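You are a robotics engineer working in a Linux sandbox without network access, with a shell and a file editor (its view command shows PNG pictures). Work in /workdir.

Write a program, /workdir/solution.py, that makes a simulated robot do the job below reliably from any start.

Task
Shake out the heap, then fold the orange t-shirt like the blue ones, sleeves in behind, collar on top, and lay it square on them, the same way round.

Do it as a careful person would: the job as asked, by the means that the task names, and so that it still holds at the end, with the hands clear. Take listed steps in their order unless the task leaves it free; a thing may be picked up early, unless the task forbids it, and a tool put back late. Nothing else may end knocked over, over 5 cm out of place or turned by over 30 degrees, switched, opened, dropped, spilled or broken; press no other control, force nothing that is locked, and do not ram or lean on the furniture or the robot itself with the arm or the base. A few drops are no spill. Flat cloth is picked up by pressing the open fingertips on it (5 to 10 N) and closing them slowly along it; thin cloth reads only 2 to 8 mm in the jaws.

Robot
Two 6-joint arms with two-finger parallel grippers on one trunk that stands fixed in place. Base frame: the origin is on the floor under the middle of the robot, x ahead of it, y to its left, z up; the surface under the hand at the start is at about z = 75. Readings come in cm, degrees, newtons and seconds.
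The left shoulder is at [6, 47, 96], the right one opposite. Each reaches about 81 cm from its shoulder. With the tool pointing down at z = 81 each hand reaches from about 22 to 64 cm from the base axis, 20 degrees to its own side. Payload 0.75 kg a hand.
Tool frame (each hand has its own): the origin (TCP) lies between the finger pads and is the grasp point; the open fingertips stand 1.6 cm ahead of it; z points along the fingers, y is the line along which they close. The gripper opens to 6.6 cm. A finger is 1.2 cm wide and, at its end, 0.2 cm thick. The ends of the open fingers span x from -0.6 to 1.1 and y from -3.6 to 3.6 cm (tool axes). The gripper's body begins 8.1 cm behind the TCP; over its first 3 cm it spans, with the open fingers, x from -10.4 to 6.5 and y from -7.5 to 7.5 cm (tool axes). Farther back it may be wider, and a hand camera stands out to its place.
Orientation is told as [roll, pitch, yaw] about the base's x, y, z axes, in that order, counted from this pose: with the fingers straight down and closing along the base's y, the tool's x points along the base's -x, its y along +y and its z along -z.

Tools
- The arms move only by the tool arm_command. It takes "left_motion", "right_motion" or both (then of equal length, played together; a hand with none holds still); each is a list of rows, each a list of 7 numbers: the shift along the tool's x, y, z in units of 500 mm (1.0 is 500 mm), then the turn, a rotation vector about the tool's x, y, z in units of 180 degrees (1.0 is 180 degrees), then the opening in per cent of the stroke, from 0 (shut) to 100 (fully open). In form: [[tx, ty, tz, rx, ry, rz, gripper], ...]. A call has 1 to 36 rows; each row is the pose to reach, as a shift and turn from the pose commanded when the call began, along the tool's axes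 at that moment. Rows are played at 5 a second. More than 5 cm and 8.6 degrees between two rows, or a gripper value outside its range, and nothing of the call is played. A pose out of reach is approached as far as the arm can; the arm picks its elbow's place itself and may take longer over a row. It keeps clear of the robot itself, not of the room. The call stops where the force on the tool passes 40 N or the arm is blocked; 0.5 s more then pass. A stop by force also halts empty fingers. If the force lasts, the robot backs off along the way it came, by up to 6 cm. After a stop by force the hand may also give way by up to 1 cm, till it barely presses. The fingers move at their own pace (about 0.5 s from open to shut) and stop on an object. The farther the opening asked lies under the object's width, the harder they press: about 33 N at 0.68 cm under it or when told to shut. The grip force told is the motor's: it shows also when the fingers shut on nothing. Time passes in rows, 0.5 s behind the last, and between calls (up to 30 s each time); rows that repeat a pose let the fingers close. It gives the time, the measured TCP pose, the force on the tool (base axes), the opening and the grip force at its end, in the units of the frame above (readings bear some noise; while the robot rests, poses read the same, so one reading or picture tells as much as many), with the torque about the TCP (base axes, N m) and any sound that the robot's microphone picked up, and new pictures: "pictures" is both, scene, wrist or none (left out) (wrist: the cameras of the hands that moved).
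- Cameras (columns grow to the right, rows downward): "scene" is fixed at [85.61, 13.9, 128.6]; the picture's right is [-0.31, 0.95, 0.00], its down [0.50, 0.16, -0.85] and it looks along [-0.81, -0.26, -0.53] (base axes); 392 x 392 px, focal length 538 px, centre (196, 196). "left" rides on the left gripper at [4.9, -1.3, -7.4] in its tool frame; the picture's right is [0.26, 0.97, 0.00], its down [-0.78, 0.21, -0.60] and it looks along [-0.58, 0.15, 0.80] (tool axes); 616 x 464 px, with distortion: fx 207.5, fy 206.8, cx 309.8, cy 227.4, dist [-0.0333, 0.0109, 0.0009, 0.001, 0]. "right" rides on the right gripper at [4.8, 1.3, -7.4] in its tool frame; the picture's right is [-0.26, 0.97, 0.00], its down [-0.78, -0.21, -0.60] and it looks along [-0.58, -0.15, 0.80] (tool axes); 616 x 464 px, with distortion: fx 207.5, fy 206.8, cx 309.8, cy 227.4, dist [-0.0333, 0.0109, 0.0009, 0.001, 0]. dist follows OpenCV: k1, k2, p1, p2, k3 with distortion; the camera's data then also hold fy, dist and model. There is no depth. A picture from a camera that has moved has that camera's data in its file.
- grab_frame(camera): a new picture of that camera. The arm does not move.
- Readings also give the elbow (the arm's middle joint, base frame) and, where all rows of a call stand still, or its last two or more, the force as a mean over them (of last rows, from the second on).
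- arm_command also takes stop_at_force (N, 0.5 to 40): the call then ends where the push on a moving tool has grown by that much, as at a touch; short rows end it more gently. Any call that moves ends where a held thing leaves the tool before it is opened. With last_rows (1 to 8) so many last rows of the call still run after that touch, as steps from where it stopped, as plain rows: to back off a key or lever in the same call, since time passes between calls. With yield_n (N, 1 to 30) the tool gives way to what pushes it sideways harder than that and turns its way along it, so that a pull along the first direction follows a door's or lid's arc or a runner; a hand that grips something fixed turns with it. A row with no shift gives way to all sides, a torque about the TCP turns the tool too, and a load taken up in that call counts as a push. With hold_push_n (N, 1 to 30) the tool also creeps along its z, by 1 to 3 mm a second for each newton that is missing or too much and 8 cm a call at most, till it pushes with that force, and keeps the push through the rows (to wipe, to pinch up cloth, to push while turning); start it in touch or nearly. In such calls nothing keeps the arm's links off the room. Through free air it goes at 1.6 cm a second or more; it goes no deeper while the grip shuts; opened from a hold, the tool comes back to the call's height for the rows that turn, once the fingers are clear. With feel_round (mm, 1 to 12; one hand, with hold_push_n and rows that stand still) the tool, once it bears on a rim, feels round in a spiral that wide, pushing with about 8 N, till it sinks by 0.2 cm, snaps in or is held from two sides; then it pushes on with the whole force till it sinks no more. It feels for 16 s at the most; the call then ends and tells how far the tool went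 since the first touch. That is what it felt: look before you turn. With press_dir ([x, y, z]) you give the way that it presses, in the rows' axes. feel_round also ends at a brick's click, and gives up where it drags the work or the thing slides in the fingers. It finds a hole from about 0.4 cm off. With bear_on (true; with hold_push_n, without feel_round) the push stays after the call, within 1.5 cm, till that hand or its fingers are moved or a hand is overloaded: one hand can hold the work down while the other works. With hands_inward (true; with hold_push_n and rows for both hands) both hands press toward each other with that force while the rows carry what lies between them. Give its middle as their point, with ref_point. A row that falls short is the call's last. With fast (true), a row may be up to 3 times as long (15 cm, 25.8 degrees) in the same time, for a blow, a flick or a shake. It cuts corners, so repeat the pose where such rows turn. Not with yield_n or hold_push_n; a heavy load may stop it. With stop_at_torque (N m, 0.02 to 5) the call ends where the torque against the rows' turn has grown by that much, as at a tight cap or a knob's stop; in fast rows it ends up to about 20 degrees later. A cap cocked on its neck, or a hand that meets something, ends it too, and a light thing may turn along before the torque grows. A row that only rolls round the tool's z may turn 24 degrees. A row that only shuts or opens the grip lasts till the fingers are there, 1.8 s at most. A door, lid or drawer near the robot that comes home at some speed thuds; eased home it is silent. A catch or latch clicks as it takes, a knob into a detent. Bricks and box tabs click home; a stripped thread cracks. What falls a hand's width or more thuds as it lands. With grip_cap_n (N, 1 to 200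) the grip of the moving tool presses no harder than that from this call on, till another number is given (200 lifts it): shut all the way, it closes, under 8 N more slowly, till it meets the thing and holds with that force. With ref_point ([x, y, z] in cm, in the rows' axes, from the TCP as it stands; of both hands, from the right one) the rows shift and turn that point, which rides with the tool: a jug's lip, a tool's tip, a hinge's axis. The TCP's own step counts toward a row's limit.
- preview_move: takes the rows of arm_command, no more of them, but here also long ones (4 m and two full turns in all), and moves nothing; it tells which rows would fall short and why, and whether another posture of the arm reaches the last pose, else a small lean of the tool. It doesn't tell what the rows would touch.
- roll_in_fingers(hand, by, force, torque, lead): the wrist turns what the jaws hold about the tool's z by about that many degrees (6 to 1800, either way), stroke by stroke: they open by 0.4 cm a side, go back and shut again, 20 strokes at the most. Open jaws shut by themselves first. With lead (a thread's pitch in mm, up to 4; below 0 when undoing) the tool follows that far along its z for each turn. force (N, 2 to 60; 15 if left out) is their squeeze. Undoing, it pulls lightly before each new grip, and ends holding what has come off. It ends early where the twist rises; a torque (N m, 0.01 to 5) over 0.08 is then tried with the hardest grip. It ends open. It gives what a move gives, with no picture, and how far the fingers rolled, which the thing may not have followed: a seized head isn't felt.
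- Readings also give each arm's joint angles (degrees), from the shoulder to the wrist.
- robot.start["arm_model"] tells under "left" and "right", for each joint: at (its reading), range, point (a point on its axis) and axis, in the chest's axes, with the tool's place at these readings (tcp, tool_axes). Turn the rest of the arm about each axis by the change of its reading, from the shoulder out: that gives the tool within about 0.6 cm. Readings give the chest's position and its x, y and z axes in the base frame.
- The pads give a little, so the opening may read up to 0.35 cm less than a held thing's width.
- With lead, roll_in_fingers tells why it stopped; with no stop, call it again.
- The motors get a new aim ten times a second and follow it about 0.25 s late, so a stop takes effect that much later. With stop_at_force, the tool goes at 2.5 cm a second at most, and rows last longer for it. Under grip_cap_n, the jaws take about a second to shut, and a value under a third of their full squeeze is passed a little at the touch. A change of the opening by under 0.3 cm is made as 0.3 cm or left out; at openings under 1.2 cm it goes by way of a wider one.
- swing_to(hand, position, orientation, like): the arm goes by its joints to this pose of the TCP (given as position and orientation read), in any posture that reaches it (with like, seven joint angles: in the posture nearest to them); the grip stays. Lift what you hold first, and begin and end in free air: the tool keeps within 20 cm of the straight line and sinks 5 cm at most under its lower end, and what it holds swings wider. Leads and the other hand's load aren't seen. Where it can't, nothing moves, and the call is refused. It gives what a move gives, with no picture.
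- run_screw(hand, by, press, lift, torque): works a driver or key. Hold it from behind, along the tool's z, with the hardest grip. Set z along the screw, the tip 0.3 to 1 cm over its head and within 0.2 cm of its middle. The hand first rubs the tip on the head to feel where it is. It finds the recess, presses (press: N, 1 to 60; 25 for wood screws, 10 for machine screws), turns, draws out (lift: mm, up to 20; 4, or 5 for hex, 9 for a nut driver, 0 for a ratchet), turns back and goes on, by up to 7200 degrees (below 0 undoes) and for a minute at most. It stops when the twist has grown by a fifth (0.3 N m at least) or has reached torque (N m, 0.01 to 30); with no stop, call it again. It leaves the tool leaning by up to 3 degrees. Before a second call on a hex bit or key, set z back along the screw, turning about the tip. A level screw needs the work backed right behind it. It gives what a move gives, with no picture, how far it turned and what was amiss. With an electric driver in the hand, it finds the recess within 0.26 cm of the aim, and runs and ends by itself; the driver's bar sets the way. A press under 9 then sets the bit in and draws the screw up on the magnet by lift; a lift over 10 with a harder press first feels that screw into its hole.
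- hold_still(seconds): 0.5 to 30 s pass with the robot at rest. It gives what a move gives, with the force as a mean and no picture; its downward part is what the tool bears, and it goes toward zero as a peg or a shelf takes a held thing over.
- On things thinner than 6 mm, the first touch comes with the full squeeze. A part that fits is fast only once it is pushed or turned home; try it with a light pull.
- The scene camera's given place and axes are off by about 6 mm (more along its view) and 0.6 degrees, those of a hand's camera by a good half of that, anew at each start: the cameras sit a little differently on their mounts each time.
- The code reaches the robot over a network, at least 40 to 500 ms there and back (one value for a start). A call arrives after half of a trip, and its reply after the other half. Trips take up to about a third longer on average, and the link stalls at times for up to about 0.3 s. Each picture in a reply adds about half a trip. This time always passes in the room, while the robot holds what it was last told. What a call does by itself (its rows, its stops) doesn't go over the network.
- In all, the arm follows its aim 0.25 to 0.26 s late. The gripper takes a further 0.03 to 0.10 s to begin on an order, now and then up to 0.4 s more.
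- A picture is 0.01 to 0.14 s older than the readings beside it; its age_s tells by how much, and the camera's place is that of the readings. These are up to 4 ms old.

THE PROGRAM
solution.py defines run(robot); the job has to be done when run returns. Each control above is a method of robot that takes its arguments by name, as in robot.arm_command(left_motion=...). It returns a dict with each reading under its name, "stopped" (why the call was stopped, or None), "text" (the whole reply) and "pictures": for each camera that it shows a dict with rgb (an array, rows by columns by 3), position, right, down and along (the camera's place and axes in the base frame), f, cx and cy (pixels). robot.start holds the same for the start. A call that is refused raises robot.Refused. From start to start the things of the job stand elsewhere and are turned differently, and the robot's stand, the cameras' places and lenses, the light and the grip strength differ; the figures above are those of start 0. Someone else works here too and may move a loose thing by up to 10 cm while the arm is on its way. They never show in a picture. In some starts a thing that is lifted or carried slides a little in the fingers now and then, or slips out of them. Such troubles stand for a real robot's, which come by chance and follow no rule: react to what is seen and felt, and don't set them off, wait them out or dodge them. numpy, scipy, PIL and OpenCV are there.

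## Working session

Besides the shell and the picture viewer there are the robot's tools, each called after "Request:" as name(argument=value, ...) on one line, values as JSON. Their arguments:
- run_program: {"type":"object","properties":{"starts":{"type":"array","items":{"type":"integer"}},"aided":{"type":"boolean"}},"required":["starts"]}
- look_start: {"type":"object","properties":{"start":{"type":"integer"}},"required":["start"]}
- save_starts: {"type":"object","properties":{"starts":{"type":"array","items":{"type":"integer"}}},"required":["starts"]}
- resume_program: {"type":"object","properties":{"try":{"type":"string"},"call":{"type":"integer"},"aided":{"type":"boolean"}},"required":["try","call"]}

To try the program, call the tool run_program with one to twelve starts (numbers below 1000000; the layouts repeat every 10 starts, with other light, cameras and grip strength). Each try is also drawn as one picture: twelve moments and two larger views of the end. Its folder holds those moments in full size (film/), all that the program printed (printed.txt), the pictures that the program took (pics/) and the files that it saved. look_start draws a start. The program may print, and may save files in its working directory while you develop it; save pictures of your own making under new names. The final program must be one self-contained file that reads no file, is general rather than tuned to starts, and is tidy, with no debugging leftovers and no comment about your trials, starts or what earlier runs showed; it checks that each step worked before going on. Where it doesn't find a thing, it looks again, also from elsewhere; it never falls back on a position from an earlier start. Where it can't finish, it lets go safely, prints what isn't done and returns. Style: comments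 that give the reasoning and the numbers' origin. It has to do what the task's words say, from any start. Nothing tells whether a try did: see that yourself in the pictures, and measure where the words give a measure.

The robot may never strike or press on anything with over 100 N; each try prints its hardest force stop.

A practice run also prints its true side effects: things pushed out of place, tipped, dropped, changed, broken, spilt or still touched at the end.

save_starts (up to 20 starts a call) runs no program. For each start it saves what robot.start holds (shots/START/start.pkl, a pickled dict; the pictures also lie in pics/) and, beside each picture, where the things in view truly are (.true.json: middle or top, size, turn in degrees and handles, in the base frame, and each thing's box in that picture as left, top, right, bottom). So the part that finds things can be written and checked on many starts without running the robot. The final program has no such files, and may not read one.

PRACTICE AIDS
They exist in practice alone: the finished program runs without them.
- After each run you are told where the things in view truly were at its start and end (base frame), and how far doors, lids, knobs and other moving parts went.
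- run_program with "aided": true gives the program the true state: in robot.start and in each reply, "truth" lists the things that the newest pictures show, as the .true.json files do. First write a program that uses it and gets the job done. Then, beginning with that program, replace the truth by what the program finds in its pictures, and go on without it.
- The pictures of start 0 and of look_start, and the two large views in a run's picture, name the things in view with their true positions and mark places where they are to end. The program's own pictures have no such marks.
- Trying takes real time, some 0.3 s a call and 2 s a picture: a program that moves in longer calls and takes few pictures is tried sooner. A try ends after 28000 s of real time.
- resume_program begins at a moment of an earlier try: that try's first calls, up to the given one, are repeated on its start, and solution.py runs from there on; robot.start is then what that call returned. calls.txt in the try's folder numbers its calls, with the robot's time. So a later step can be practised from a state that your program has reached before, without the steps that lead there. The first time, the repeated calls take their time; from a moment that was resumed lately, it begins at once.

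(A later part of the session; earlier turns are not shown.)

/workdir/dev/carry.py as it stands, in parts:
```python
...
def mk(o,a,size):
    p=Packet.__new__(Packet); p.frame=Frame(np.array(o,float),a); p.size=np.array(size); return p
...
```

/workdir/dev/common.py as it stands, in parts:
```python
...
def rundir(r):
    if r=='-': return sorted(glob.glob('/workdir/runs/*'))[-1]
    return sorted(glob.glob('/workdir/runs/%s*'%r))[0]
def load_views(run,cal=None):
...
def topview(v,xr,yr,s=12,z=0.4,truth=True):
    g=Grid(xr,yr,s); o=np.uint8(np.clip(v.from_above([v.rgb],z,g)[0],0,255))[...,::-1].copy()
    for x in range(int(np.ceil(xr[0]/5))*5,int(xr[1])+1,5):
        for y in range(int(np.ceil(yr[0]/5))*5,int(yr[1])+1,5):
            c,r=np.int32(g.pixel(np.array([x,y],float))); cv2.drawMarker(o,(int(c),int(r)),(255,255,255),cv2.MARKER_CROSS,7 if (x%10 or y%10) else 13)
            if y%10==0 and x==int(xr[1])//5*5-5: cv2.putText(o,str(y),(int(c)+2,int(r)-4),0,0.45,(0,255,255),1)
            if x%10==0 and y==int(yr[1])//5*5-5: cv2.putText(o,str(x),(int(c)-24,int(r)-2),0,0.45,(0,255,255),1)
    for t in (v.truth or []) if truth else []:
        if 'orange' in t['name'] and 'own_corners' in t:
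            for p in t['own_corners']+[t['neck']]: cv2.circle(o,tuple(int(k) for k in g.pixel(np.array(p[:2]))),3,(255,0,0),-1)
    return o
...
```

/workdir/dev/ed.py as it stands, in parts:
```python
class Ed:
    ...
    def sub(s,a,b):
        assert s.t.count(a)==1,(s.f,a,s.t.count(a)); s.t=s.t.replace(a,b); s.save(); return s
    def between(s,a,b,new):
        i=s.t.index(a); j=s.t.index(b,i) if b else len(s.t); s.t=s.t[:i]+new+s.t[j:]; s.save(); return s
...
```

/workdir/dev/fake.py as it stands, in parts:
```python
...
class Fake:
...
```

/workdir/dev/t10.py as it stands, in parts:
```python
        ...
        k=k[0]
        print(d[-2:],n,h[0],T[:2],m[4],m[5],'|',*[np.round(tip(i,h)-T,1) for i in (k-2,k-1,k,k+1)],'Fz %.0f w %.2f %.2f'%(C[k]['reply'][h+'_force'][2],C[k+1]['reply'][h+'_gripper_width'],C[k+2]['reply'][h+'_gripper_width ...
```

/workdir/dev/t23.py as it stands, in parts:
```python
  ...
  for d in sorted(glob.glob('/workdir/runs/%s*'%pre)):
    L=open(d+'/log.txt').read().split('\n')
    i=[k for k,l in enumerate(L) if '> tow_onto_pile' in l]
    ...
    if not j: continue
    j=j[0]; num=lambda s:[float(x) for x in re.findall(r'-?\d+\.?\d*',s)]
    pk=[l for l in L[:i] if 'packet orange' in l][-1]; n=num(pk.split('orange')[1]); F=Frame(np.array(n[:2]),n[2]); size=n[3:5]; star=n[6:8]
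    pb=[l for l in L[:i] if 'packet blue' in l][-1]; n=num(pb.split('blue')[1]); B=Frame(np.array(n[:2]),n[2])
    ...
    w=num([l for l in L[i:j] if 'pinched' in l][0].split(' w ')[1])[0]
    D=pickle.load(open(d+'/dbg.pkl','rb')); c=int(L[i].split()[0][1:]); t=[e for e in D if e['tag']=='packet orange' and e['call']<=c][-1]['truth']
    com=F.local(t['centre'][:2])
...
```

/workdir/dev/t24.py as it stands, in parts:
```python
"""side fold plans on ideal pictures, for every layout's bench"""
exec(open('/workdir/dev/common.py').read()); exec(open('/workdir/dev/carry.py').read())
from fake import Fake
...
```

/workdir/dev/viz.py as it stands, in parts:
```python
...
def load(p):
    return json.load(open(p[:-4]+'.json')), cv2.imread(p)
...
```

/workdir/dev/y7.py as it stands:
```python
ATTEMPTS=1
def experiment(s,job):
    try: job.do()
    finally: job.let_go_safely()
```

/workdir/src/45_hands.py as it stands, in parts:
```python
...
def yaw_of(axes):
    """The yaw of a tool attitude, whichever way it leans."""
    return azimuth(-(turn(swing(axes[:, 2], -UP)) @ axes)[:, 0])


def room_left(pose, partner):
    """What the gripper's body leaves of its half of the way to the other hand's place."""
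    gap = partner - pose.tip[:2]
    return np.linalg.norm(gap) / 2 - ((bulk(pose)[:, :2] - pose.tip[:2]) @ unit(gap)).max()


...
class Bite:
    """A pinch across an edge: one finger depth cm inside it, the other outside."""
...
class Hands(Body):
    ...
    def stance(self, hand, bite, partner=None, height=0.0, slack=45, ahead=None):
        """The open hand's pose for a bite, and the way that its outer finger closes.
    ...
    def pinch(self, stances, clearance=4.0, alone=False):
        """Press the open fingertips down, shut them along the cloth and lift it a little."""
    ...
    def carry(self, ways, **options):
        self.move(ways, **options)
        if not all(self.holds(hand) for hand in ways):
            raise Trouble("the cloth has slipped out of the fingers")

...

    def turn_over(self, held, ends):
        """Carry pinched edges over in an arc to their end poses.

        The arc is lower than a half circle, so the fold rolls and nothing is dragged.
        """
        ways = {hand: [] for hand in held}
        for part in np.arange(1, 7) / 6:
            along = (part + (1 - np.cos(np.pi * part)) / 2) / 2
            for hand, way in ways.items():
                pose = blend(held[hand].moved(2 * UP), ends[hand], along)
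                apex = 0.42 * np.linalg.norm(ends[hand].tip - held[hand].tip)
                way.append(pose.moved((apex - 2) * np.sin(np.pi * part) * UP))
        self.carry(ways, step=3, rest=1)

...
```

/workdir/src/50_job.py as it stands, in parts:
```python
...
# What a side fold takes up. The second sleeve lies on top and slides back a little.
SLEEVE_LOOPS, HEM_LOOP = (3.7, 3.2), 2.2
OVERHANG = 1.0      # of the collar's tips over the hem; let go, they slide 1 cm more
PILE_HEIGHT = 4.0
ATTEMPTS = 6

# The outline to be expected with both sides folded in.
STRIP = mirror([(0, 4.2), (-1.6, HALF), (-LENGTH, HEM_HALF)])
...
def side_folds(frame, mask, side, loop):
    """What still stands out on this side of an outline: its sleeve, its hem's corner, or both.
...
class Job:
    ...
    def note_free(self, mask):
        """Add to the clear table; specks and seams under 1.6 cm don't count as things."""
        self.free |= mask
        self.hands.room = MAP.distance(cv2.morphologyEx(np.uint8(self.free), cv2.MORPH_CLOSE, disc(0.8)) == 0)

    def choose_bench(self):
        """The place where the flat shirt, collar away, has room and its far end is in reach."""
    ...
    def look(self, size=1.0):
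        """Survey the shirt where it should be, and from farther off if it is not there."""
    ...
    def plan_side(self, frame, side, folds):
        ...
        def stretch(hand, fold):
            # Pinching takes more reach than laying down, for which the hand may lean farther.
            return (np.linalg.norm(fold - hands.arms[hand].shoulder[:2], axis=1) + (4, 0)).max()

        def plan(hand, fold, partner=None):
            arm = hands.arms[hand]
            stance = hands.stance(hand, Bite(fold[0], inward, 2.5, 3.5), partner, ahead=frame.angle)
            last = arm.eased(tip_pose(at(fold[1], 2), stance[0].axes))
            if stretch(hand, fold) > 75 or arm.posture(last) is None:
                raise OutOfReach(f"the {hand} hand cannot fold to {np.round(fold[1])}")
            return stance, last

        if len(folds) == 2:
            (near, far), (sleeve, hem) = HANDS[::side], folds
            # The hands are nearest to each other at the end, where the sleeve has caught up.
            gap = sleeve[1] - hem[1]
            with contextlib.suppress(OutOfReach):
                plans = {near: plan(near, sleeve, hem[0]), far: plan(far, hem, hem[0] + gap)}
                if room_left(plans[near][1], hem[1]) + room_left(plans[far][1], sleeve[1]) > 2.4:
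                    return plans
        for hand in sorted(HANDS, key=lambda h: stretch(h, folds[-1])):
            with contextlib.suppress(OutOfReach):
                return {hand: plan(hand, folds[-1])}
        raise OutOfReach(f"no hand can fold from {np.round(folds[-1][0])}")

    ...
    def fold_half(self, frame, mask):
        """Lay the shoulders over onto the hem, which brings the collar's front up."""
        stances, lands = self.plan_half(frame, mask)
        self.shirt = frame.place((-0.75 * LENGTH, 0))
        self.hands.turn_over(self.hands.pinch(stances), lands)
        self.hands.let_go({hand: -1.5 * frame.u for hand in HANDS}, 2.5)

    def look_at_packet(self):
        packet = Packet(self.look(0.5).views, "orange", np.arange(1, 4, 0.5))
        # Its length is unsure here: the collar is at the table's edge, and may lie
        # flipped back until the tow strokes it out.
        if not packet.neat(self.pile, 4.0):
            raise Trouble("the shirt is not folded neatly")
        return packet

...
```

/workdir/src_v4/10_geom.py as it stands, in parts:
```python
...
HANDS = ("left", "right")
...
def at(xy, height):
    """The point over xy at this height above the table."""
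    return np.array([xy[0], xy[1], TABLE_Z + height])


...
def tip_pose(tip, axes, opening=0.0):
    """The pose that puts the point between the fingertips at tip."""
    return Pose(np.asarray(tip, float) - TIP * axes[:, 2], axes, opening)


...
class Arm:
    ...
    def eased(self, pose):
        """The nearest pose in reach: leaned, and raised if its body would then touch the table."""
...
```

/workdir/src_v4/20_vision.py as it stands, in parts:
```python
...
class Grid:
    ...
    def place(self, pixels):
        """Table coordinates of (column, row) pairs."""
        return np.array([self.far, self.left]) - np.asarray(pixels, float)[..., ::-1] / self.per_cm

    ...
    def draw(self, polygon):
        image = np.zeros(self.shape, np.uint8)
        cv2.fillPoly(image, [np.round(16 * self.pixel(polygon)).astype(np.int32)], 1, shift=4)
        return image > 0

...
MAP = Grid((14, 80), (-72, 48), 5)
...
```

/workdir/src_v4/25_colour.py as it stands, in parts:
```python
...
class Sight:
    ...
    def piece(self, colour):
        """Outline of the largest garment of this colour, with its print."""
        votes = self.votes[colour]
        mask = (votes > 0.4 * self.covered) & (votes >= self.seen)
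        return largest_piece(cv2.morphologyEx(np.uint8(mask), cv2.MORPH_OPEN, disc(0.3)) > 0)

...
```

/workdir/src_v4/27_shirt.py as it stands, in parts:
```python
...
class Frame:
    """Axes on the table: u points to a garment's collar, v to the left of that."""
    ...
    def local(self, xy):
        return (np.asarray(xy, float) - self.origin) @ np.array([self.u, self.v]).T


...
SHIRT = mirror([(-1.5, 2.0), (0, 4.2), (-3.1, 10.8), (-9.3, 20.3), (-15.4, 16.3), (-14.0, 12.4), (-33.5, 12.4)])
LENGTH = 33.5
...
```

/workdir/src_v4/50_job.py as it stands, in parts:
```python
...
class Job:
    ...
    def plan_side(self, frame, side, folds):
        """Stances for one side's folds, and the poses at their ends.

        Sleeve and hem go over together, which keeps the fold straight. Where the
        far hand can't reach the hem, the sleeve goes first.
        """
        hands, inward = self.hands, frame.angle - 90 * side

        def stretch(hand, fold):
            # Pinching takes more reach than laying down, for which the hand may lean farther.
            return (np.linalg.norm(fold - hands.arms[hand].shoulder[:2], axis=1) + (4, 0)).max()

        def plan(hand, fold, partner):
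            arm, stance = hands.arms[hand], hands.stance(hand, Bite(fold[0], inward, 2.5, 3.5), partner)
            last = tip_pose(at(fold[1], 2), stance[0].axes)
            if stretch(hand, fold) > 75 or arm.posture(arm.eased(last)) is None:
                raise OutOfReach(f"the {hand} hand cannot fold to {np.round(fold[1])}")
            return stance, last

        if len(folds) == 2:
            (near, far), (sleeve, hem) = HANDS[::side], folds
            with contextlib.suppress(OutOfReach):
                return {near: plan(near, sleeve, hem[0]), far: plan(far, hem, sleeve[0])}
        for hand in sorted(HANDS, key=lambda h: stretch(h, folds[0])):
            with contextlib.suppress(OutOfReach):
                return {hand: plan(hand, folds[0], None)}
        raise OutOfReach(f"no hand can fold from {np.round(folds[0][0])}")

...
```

View /workdir/pics/a.png

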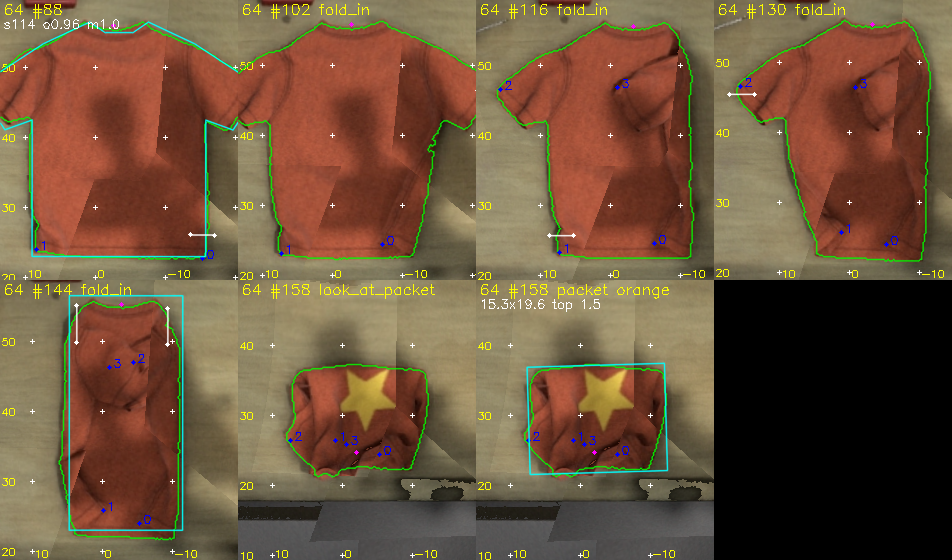

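```bash
cd /workdir; cat > dev/t25.py <<'E'
"""strip geometry against the packet that came of it"""
exec(open('/workdir/dev/common.py').read())
import re
num=lambda s:[float(x) for x in re.findall(r'-?\d+\.?\d*',s)]
for pre in sys.argv[1].split(','):
  for d in sorted(glob.glob('/workdir/runs/%s*'%pre)):
    L=open(d+'/log.txt').read().split('\n'); D=pickle.load(open(d+'/dbg.pkl','rb'))
    for i in [k for k,l in enumerate(L) if ' profile ' in l]:
        c=int(L[i].split()[0][1:]); pr=num(L[i].split('profile')[1].split(' u ')[0]); 
        if len(pr)<14: continue
        pr=np.array(pr).reshape(7,2)
        la=num([l for l in L[:i] if 'lay at' in l][-1].split('lay at')[1]); F=Frame(np.array(la[:2]),la[2])
        t=[e for e in D if e.get('truth') and e['call']<=c][-1]['truth']; C=F.local(np.array(t['own_corners'])[:,:2])
        pk=[l for l in L[i:i+14] if 'packet orange' in l]
        if not pk: continue
        n=num(pk[0].split('orange')[1]); P=Frame(np.array(n[:2]),n[2]); c2=int(pk[0].split()[0][1:])
        t2=[e for e in D if e.get('truth') and e['call']<=c2][-1]['truth']; C2=P.local(np.array(t2['own_corners'])[:,:2])
        w=[float(x) for x in re.findall(r' w (\d\.\d+)',[l for l in L[i:] if 'pinched' in l][0])]
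        fin=[l for l in L[i:i+40] if 'packet orange' in l][1:2]; fs=num(fin[0].split('size')[1])[:2] if fin else [0,0]
        m=(pr[1:3].sum(1)/2).mean()
        print(d[-11:].replace('_start',' '),'W %4.1f %4.1f %4.1f %4.1f %4.1f'%tuple(-np.diff(pr,axis=1)[[0,1,3,4,6],0]),'slv L %4.1f,%5.1f R %4.1f,%5.1f'%(C[2,1]-m,C[2,0],C[3,1]-m,C[3,0]),'hem %4.1f %4.1f'%(C[1,1]-m,C[0,1]-m),'w %.2f %.2f'%tuple(w),'| %4.1f x %4.1f f%.2f'%(n[3],n[4],n[-1]),'slv %4.1f %4.1f'%(-C2[2,1],-C2[3,1]),'| %4.1f x %4.1f'%tuple(fs))
E
python dev/t25.py 036,040,041,046,047
```

```text
036 30 W 14.9 15.4 14.2 13.5 12.6 slv L -3.7, -9.8 R  2.6, -9.9 hem  1.2 -1.0 w 0.36 0.24 | 15.2 x 15.4 f0.93 slv -3.2 -3.5 | 17.8 x 15.6
036 31 W 14.8 15.3 15.0 13.7 10.9 slv L -3.1, -9.9 R  2.7, -9.8 hem  1.0 -0.4 w 0.48 0.34 | 16.4 x 15.4 f0.92 slv -2.3 -6.4 | 16.6 x 15.5
036 31 W 13.2 13.1 12.0 10.6 10.1 slv L  0.2, -7.8 R  1.8, -8.6 hem -0.9 -5.0 w 0.34 0.22 | 16.6 x 12.7 f0.82 slv  1.1 -2.2 |  0.0 x  0.0
036 32 W 15.0 14.9 14.0 14.1 13.8 slv L -3.3, -9.1 R  3.1, -8.6 hem  1.9 -4.8 w 0.63 0.29 | 17.5 x 15.5 f0.92 slv -2.5 -5.4 | 17.5 x 16.3
036 33 W 14.7 15.2 15.8 15.0 11.8 slv L -4.6, -9.4 R  2.0, -9.8 hem  1.4 -2.7 w 0.34 0.25 | 19.8 x 15.8 f0.94 slv -3.8  2.3 |  0.0 x  0.0
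036 33 W 14.8 14.8 15.2 14.8 14.0 slv L -5.1, -8.5 R  3.3, -7.5 hem  2.1 -4.1 w 0.59 0.22 | 18.4 x 16.0 f0.95 slv -3.8 -0.8 | 18.5 x 16.1
036 34 W 14.2 14.8 15.0 14.6 13.0 slv L -4.1, -8.0 R  4.0, -9.6 hem  0.9 -0.8 w 0.46 0.38 | 18.2 x 15.0 f0.94 slv -3.3 -7.1 | 17.7 x 16.4
036 35 W 14.0 14.6 14.8 13.8 11.2 slv L -3.6, -8.7 R  4.0, -9.0 hem  0.7 -1.6 w 0.36 0.20 | 20.7 x 16.1 f0.89 slv -3.3 -8.8 |  0.0 x  0.0
036 35 W 13.6 14.2 14.4 13.8 13.0 slv L -4.9, -7.9 R  3.2, -8.9 hem  2.5 -1.8 w 0.60 0.20 | 19.9 x 14.9 f0.89 slv -3.9  2.8 |  0.0 x  0.0
036 35 W 14.4 14.8 14.7 14.8 14.0 slv L -4.5, -8.8 R  3.8, -7.2 hem  2.5 -3.0 w 0.56 0.28 | 19.4 x 15.4 f0.92 slv -4.0 -0.1 |  0.0 x  0.0
036 36 W 13.0 13.1 12.5 12.0 13.2 slv L  3.3, -7.6 R  4.0, -9.3 hem  0.7 -5.6 w 0.25 0.19 | 16.3 x 13.9 f0.90 slv  7.3 -2.5 |  0.0 x  0.0
036 36 W 14.4 13.8 12.6 12.8 15.0 slv L -3.3, -9.4 R  0.5, -9.1 hem  5.5 -0.6 w 0.40 0.29 | 16.8 x 16.8 f0.81 slv -2.8 -8.3 |  0.0 x  0.0
036 36 W 14.0 14.6 14.5 13.8 12.4 slv L -4.0, -9.6 R  3.3, -8.6 hem  0.7 -3.5 w 0.61 0.36 | 17.7 x 15.3 f0.94 slv -3.4 -4.1 | 17.5 x 14.8
036 37 W 14.2 15.7 15.8 15.4 13.8 slv L -2.1, -9.7 R  2.3,-10.6 hem  2.2 -2.2 w 0.39 0.25 | 16.2 x 16.3 f0.90 slv -1.5  1.7 | 18.0 x 17.1
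036 37 W 14.8 15.4 15.2 15.0 13.2 slv L -2.8, -9.2 R  2.9,-10.3 hem  2.1 -2.0 w 0.47 0.26 | 19.1 x 15.6 f0.95 slv -2.6 -8.3 |  0.0 x  0.0
036 39 W 15.6 15.2 14.6 14.2 12.6 slv L -3.4, -8.4 R  2.6, -9.7 hem  1.4 -1.8 w 0.68 0.43 | 15.7 x 15.7 f0.92 slv -4.0  1.2 | 18.6 x 16.5
040 40 W 14.0 14.5 14.4 14.4 14.6 slv L -3.7, -9.6 R  3.3, -9.2 hem  1.1 -6.0 w 0.65 0.31 | 17.8 x 15.2 f0.93 slv -3.9  2.8 | 17.1 x 15.3
040 41 W 14.3 14.4 14.2 13.7 12.8 slv L -5.3, -9.8 R  3.1, -9.5 hem  0.9 -2.4 w 0.37 0.31 | 17.0 x 14.3 f0.94 slv -5.5 -0.7 | 17.3 x 14.2
040 42 W 14.9 15.2 15.0 14.9 13.0 slv L -4.2, -9.4 R  2.9, -9.4 hem -0.2 -5.7 w 0.65 0.28 | 18.2 x 15.2 f0.94 slv -3.5  2.9 | 18.2 x 15.3
040 43 W 15.0 15.2 14.0 14.3 14.2 slv L -3.5, -8.9 R  2.2, -8.6 hem  7.7  1.3 w 0.66 0.33 | 17.0 x 16.6 f0.93 slv -2.4 -6.1 | 17.9 x 17.0
040 44 W 14.2 14.4 13.6 12.2 10.0 slv L -4.3, -8.1 R  4.7, -9.5 hem -1.5 -0.1 w 0.33 0.34 | 16.6 x 13.8 f0.95 slv -4.0 -3.7 |  0.0 x  0.0
040 46 W 13.8 14.2 14.1 13.4 12.6 slv L -4.4,-10.0 R  3.8, -9.1 hem -0.2 -4.5 w 0.38 0.29 | 17.1 x 13.7 f0.94 slv -3.5 -7.0 |  0.0 x  0.0
040 47 W 13.0 14.6 14.5 14.4 14.0 slv L -2.2,-10.6 R  3.8, -9.2 hem  0.1 -7.2 w 0.69 0.34 | 19.5 x 15.8 f0.91 slv -1.8  0.8 |  0.0 x  0.0
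040 48 W 14.8 15.4 14.8 14.6 14.2 slv L  0.4,-11.3 R  2.1, -9.2 hem  1.2 -5.3 w 0.59 0.33 | 17.0 x 15.2 f0.94 slv  1.4 -5.4 | 17.5 x 15.8
040 49 W 15.5 15.8 15.4 15.2 14.4 slv L -2.9, -9.6 R  2.6, -9.8 hem  3.3 -2.8 w 0.62 0.25 | 15.0 x 16.2 f0.94 slv -2.9  1.0 |  0.0 x  0.0
041 50 W 15.0 15.6 15.5 15.2 15.0 slv L -3.3, -9.2 R  2.6, -9.5 hem  2.4 -7.1 w 0.40 0.36 | 14.6 x 17.7 f0.94 slv -1.7 -0.9 | 17.0 x 17.4
041 51 W 14.8 16.0 15.8 14.6 11.6 slv L -0.7,-12.5 R  0.1,-10.9 hem -1.9 -1.6 w 0.43 0.22 | 16.9 x 16.5 f0.94 slv -0.1 -1.8 | 16.4 x 16.8
041 52 W 14.4 15.4 15.3 15.4 15.2 slv L -3.8, -9.5 R  2.7, -9.9 hem  0.3 -8.4 w 0.42 0.40 | 19.0 x 16.7 f0.89 slv -3.4  0.6 | 19.5 x 17.0
041 53 W 14.8 15.2 14.6 14.2 13.1 slv L -2.9, -9.6 R  2.3,-10.4 hem -1.4 -5.9 w 0.62 0.26 | 18.2 x 15.6 f0.94 slv -2.5 -6.7 | 18.3 x 15.8
041 54 W 15.4 16.0 16.4 15.8 14.6 slv L -3.2, -9.3 R  2.5, -9.3 hem  0.5 -5.9 w 0.47 0.22 | 17.9 x 17.1 f0.94 slv -2.1 -8.3 | 17.7 x 17.7
041 55 W 15.4 16.6 16.0 15.1 11.9 slv L -2.4, -9.0 R  1.6,-11.4 hem  0.3 -2.6 w 0.62 0.20 | 16.6 x 16.3 f0.95 slv -1.4 -0.8 | 16.9 x 17.3
041 56 W 15.6 16.2 15.5 14.2 10.8 slv L -2.7,-10.8 R  2.0,-10.9 hem -1.0  0.3 w 0.33 0.33 | 16.8 x 16.1 f0.89 slv  1.6 -0.7 | 16.7 x 17.1
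041 57 W 15.6 15.7 14.8 14.5 13.6 slv L -2.4,-11.5 R  1.6, -9.5 hem -1.2 -5.4 w 0.41 0.20 | 17.9 x 15.7 f0.95 slv -2.1 -5.9 | 18.1 x 15.8
041 58 W 15.0 15.8 15.2 15.2 14.2 slv L -3.5,-10.8 R -0.2,-12.2 hem  5.9 -1.2 w 0.46 0.36 | 17.3 x 16.4 f0.94 slv -2.6 -1.4 | 16.9 x 16.4
041 59 W 14.4 16.0 15.4 15.4 14.6 slv L -2.8, -8.6 R  2.9, -8.7 hem  0.3 -7.3 w 0.44 0.18 | 17.2 x 17.2 f0.91 slv -1.4 -5.4 | 18.0 x 18.5
046 60 W 15.3 15.2 14.2 13.6 12.4 slv L -3.5, -9.6 R  2.6, -9.9 hem  1.1 -0.0 w 0.32 0.21 | 16.8 x 15.3 f0.94 slv  2.5  3.1 | 16.6 x 16.3
046 61 W 15.4 16.2 14.6 14.4 14.0 slv L -1.7, -8.7 R -0.1, -7.9 hem  1.8 -1.1 w 0.43 0.78 | 17.4 x 15.6 f0.95 slv  6.8 -4.4 | 16.7 x 15.8
046 62 W 15.2 15.2 14.9 14.6 13.6 slv L -3.0, -9.0 R  2.1, -9.9 hem -0.9 -5.6 w 0.41 0.33 | 17.2 x 15.8 f0.94 slv -1.6  2.3 | 17.6 x 16.2
046 64 W 15.2 17.2 16.4 16.6 15.6 slv L -1.7, -8.8 R  1.5, -9.9 hem  2.0 -6.3 w 0.73 0.59 | 17.8 x 18.2 f0.89 slv  9.3  0.8 | 17.9 x 17.8
046 66 W 15.0 15.2 14.9 14.7 13.7 slv L -3.2, -9.3 R  1.8, -9.7 hem  1.9 -1.4 w 0.40 0.36 | 17.6 x 15.9 f0.96 slv  8.2  2.1 | 17.9 x 15.7
046 68 W 17.0 16.6 15.2 15.0 13.8 slv L -2.1, -9.8 R  0.9,-10.6 hem  1.6 -1.4 w 0.32 0.26 | 17.5 x 16.7 f0.94 slv  2.9  0.1 | 17.8 x 17.5
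046 69 W 15.8 16.6 17.2 17.1 15.2 slv L -2.7,-10.2 R  2.3, -8.7 hem  2.9 -6.0 w 0.56 0.34 | 17.6 x 18.7 f0.94 slv  6.0  2.4 |  0.0 x  0.0
047 64 W 13.8 16.4 16.8 17.0 15.2 slv L -1.6, -9.5 R  1.8,-10.3 hem  2.7 -2.4 w 0.49 0.46 | 15.3 x 19.6 f0.91 slv  9.9  2.0 |  0.0 x  0.0
```

```bash
cd /workdir; python - <<'E'
exec(open('/workdir/dev/ed.py').read())
e=Ed('src/45_hands.py')
e.sub("def turn_over(self, held, ends):","def turn_over(self, held, ends, highest=9.0):")
e.sub("apex = 0.42 * np.linalg.norm(ends[hand].tip - held[hand].tip)","apex = min(highest, 0.42 * np.linalg.norm(ends[hand].tip - held[hand].tip))")
e=Ed('src/50_job.py')
e.sub("self.hands.turn_over(self.hands.pinch(stances), lands)","self.hands.turn_over(self.hands.pinch(stances), lands, HALF_APEX)")
e.sub("ATTEMPTS = 6\n","ATTEMPTS = 6\nHALF_APEX = 6.0\n")
E
cat > dev/z4.py <<'E'
RESUME=('047_start64',144)
def experiment(s,job):
    job.shirt=job.bench; F=Frame(np.array([56.6,-3.3]),0.)
    mask=job.look().piece('orange')
    job.fold_half(F,mask); job.look_at_packet()
E
dev/mk.sh dev/carry.py dev/z4.py
```

```text
(no output)
```

Request:
resume_program(try="047_start64", call=144, aided=true)

```text
start 64: the program ran to its end; ended at 247 s after 20 calls; force stops 0; side effects: none; picture: runs/048_start64/film.png
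truly, at the start (base frame, cm): orange t-shirt middle [37.1, -12.4, 77.1], its own corners (two of the hem, then the upper outer ends) [[28.7, -17.7, 75.2], [33.9, -18.1, 77.1], [43.2, -23.1, 75.3], [36.8, -2.4, 75.1]], the middle of its top edge [44.3, -18.1, 75.8], 27% lying open; folded blue t-shirt middle [37.6, -47.3, 78.0], turned -85.0 degrees; folded blue t-shirt middle [37.6, -48.0, 76.0], turned -88.0 degrees; test button middle [60.0, 7.0, 77.0], slid to -0.0 (shut 0.0, open 0.3); screwdriver middle [54.2, 21.3, 75.8], turned -70.0 degrees; battery tester middle [64.0, 7.0, 76.5], turned -90.0 degrees
truly, at the end (base frame, cm): orange t-shirt middle [29.2, -2.7, 76.3], its own corners (two of the hem, then the upper outer ends) [[22.8, -5.6, 75.9], [24.9, 1.1, 75.9], [24.4, -3.7, 76.1], [27.1, -0.8, 75.9]], the middle of its top edge [26.2, -2.6, 77.9], 31% lying open; screwdriver middle [54.2, 21.3, 75.8], turned -70.0 degrees
truly, parts that move: test button slides from 0 (shut) to 3 (open) mm: -0 at the start, -0 to -0 on the way, -0 at the end; charger switch slides from 0 (shut) to 14 (open) mm: 0 at the start, 0 to 0 on the way, 0 at the end; green box lid turns from 0 (shut) to 115 (open) degrees: -0 at the start, -0 to -0 on the way, -0 at the end; front charger spring slides from 0 (shut) to 3 (open) mm: -0 at the start, -0 to -0 on the way, -0 at the end; back charger spring slides from 0 (shut) to 3 (open) mm: -0 at the start, -0 to -0 on the way, -0 at the end
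FAILED Trouble('the shirt is not folded neatly')
real 142 s, robot 247 s, 20 calls, 8 pictures
```

```bash
cd /workdir; grep -v "> " runs/048_start64/log.txt | cut -c1-170; python dev/dbg.py 048 "D[-1:]" 4 12 "(13,13)"
```

```text
#150 t227 profile 7.7/-6.1 8.7/-7.7 8.5/-7.5 8.9/-7.7 9.3/-7.5 8.3/-7.5 8.1/-7.3 u -34.8..-0.6
#150 t227 pinch left [52.2  3.9 75. ] yaw -90 lean 30
#150 t227 pinch right [52.  -9.3 75. ] yaw 90 lean 30
#155 t235 pinched | l tip [50.3  4.  76.3] F [ 8.8 -7.  -1.9] w 0.63 | r tip [49.8 -9.3 76.2] F [ 7.5  4.4 -4.3] w 0.69
#156 t238 let go | l tip [26.   4.1 78.7] F [ 2.8 -4.7 -1.1] w 0.63 | r tip [26.3 -9.4 78.7] F [1.9 3.3 0.2] w 0.66
#164 t247 packet orange [28.8 -2.3] angle 178 size [15.6 19.3] top 2.5 star [-4.7  0.5] fill 0.91
#164 t247 TROUBLE in look_at_packet the shirt is not folded neatly
#164 t247 FAILED the shirt is not folded neatly
#164 t247 PRINT FAILED Trouble('the shirt is not folded neatly')
1
```

View /workdir/pics/a.png

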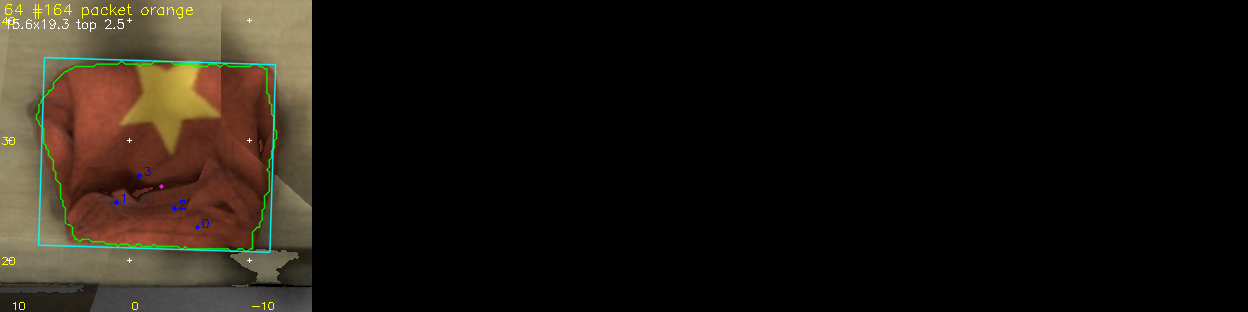

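```bash
cd /workdir; cat > dev/t26.py <<'E'
exec(open('/workdir/dev/common.py').read()); exec(open('/workdir/dev/carry.py').read())
from fake import Fake
piles=[(42,-44.5,-102),(42.7,-41.8,-88),(42,-32,-89),(32,-46,-82),(38,-47,-85),(31,-44,-94),(42,-32,-86),(38,-41,-79),(42,-33,-83),(32,-52,-81)]
for k in eval(sys.argv[1]):
    fk=Fake(globals(),k); j=Job(fk); j.free=pickle.load(open('/workdir/dev/free%d.pkl'%k,'rb')); j.note_free(j.free); j.choose_bench(); j.pile=mk(piles[k][:2],piles[k][2]+90,(16.7,16)); H=j.hands
    def lean(p): return '%.0f/%.0f'%(yaw_of(p.axes),np.degrees(np.arccos(-p.axes[2,2])))
    F=Frame(j.bench+[LENGTH/2,0],0); mask=MAP.draw(F.place(SHIRT))
    for side,loop in j.sides:
        sleeve,hem=side_folds(F,mask,side,loop); near,far=HANDS[::side]; out=[]
        for ahead in (0,180):
          for pf in (sleeve[0],hem[0]+sleeve[1]-hem[1]):
            try:
                a=H.stance(near,Bite(sleeve[0],-90*side,2.5,3.5),hem[0],ahead=ahead)[0]; b=H.stance(far,Bite(hem[0],-90*side,2.5,3.5),pf,ahead=0)[0]
                A=H.arms[near].eased(tip_pose(at(sleeve[1],2),a.axes)); B=H.arms[far].eased(tip_pose(at(hem[1],2),b.axes))
                out.append('%s %s %.1f+%.1f'%(lean(A),lean(B),room_left(A,hem[1]),room_left(B,sleeve[1])))
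            except Trouble as e: out.append('-')
        print(k,side,' | '.join(out))
E
python dev/t26.py "[0,1,3,4,5,7,9]"
```

```text
0 -1 -0/17 -30/15 2.0+3.7 | -0/17 -30/15 2.0+3.7 | 179/17 -30/15 -1.5+3.7 | 179/17 -30/15 -1.5+3.7
0 1 -0/17 15/25 1.0+4.2 | -0/17 15/25 1.0+4.2 | -178/19 15/25 -2.2+4.2 | -178/19 15/25 -2.2+4.2
1 -1 0/15 45/25 2.2+-2.0 | - | 179/16 45/25 -1.3+-2.0 | -
1 1 0/16 15/20 1.2+3.2 | 0/16 15/20 1.2+3.2 | -179/18 15/20 -2.1+3.2 | -179/18 15/20 -2.1+3.2
3 -1 - | - | - | -
3 1 -0/19 -30/5 1.0+-1.3 | -0/19 165/15 1.0+1.5 | -178/20 -30/5 -2.2+-1.3 | -178/20 165/15 -2.2+1.5
4 -1 - | - | - | -
4 1 -0/18 -0/5 1.0+0.3 | -0/18 45/5 1.0+2.5 | -178/19 -0/5 -2.2+0.3 | -178/19 45/5 -2.2+2.5
5 -1 - | - | - | -
5 1 0/21 -30/5 0.8+-1.3 | 0/21 165/15 0.8+1.5 | -178/22 -30/5 -2.4+-1.3 | -178/22 165/15 -2.4+1.5
7 -1 - | - | - | -
7 1 0/19 -15/0 0.9+-0.2 | 0/19 165/15 0.9+1.5 | -178/21 -15/0 -2.2+-0.2 | -178/21 165/15 -2.2+1.5
9 -1 - | - | - | -
9 1 0/33 -180/15 -0.0+1.0 | 0/33 165/15 -0.0+1.5 | -177/33 -180/15 -3.2+1.0 | -177/33 165/15 -3.2+1.5
```

```bash
cd /workdir; python - <<'E'
exec(open('/workdir/dev/ed.py').read())
e=Ed('src/50_job.py')
e.between('''            # The hands are nearest to each other at the end, where''','''        for hand in sorted(HANDS, key=lambda h: stretch''','''            # The hands are nearest at the end, where the sleeve has caught up with the hem.
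            for partner in (sleeve[0], hem[0] + sleeve[1] - hem[1]):
                with contextlib.suppress(OutOfReach):
                    plans = {near: plan(near, sleeve, hem[0]), far: plan(far, hem, partner)}
                    if room_left(plans[near][1], hem[1]) + room_left(plans[far][1], sleeve[1]) > 0:
                        return plans
            # The sleeve that follows will draw the hem 1 cm farther.
            folds = [hem + [(0, 0), side * frame.v]]
''')
e.sub("stretch(h, folds[-1])","stretch(h, folds[0])").sub("plan(hand, folds[-1])","plan(hand, folds[0])").sub("np.round(folds[-1][0])","np.round(folds[0][0])")
e.sub("SLEEVE_LOOPS, HEM_LOOP = (3.7, 3.2), 2.2","SLEEVE_LOOPS, HEM_LOOP = (3.2, 2.6), 2.2")
e.sub("HALF_APEX = 6.0","HALF_APEX = 7.0")
E
python dev/t24.py "[0,1,3,4,5,7,9]" "[(0,0,0),(-1,-1,-2)]"; dev/mk.sh dev/carry.py dev/y7.py
```

```text
0 (0, 0, 0) r -0/0>-0/18 l -30/15>-30/15 room 1.9 3.8 | l -0/0>0/18 r 15/25>15/25 room 0.9 4.3
0 (-1, -1, -2) r -2/0>-2/14 l -137/30>-137/30 room 1.8 0.0 | l -2/0>-2/18 r 28/15>28/15 room 1.5 3.6
1 (0, 0, 0) r -0/0>0/16 l 45/25>45/25 room 2.1 -2.0 | l -0/0>-0/17 r 15/20>15/20 room 1.1 3.4
1 (-1, -1, -2) r -2/0>-2/0 | l -2/0>-2/0
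3 (0, 0, 0) r -0/10>-0/10 | l -0/0>-0/20 r 165/15>165/15 room 0.9 1.5
3 (-1, -1, -2) r -2/10>-2/10 | l -2/0>-2/20 r 163/15>163/15 room 1.4 2.0
4 (0, 0, 0) r -0/5>-0/5 | l -0/0>-0/19 r -0/5>-0/5 room 0.9 0.4
4 (-1, -1, -2) r -2/5>-2/5 | l -2/0>-2/19 r 148/15>148/15 room 1.4 1.6
5 (0, 0, 0) r -0/10>-0/10 | l -0/0>-0/22 r 165/15>165/15 room 0.7 1.5
5 (-1, -1, -2) r -2/10>-2/10 | l -2/0>-2/22 r 178/15>178/15 room 1.2 1.6
7 (0, 0, 0) r -0/5>-0/5 | l -0/0>-0/21 r -15/0>-15/0 room 0.8 -0.1
7 (-1, -1, -2) r -2/10>-2/10 | l -2/0>-2/21 r -32/10>-32/10 room 1.4 -1.3
9 (0, 0, 0) r -0/15>-0/15 | l -0/0>0/34 r -180/15>-180/15 room -0.1 1.1
9 (-1, -1, -2) r -2/20>-2/20 | l -2/0>-2/35 r 178/15>178/15 room 0.4 1.7
```

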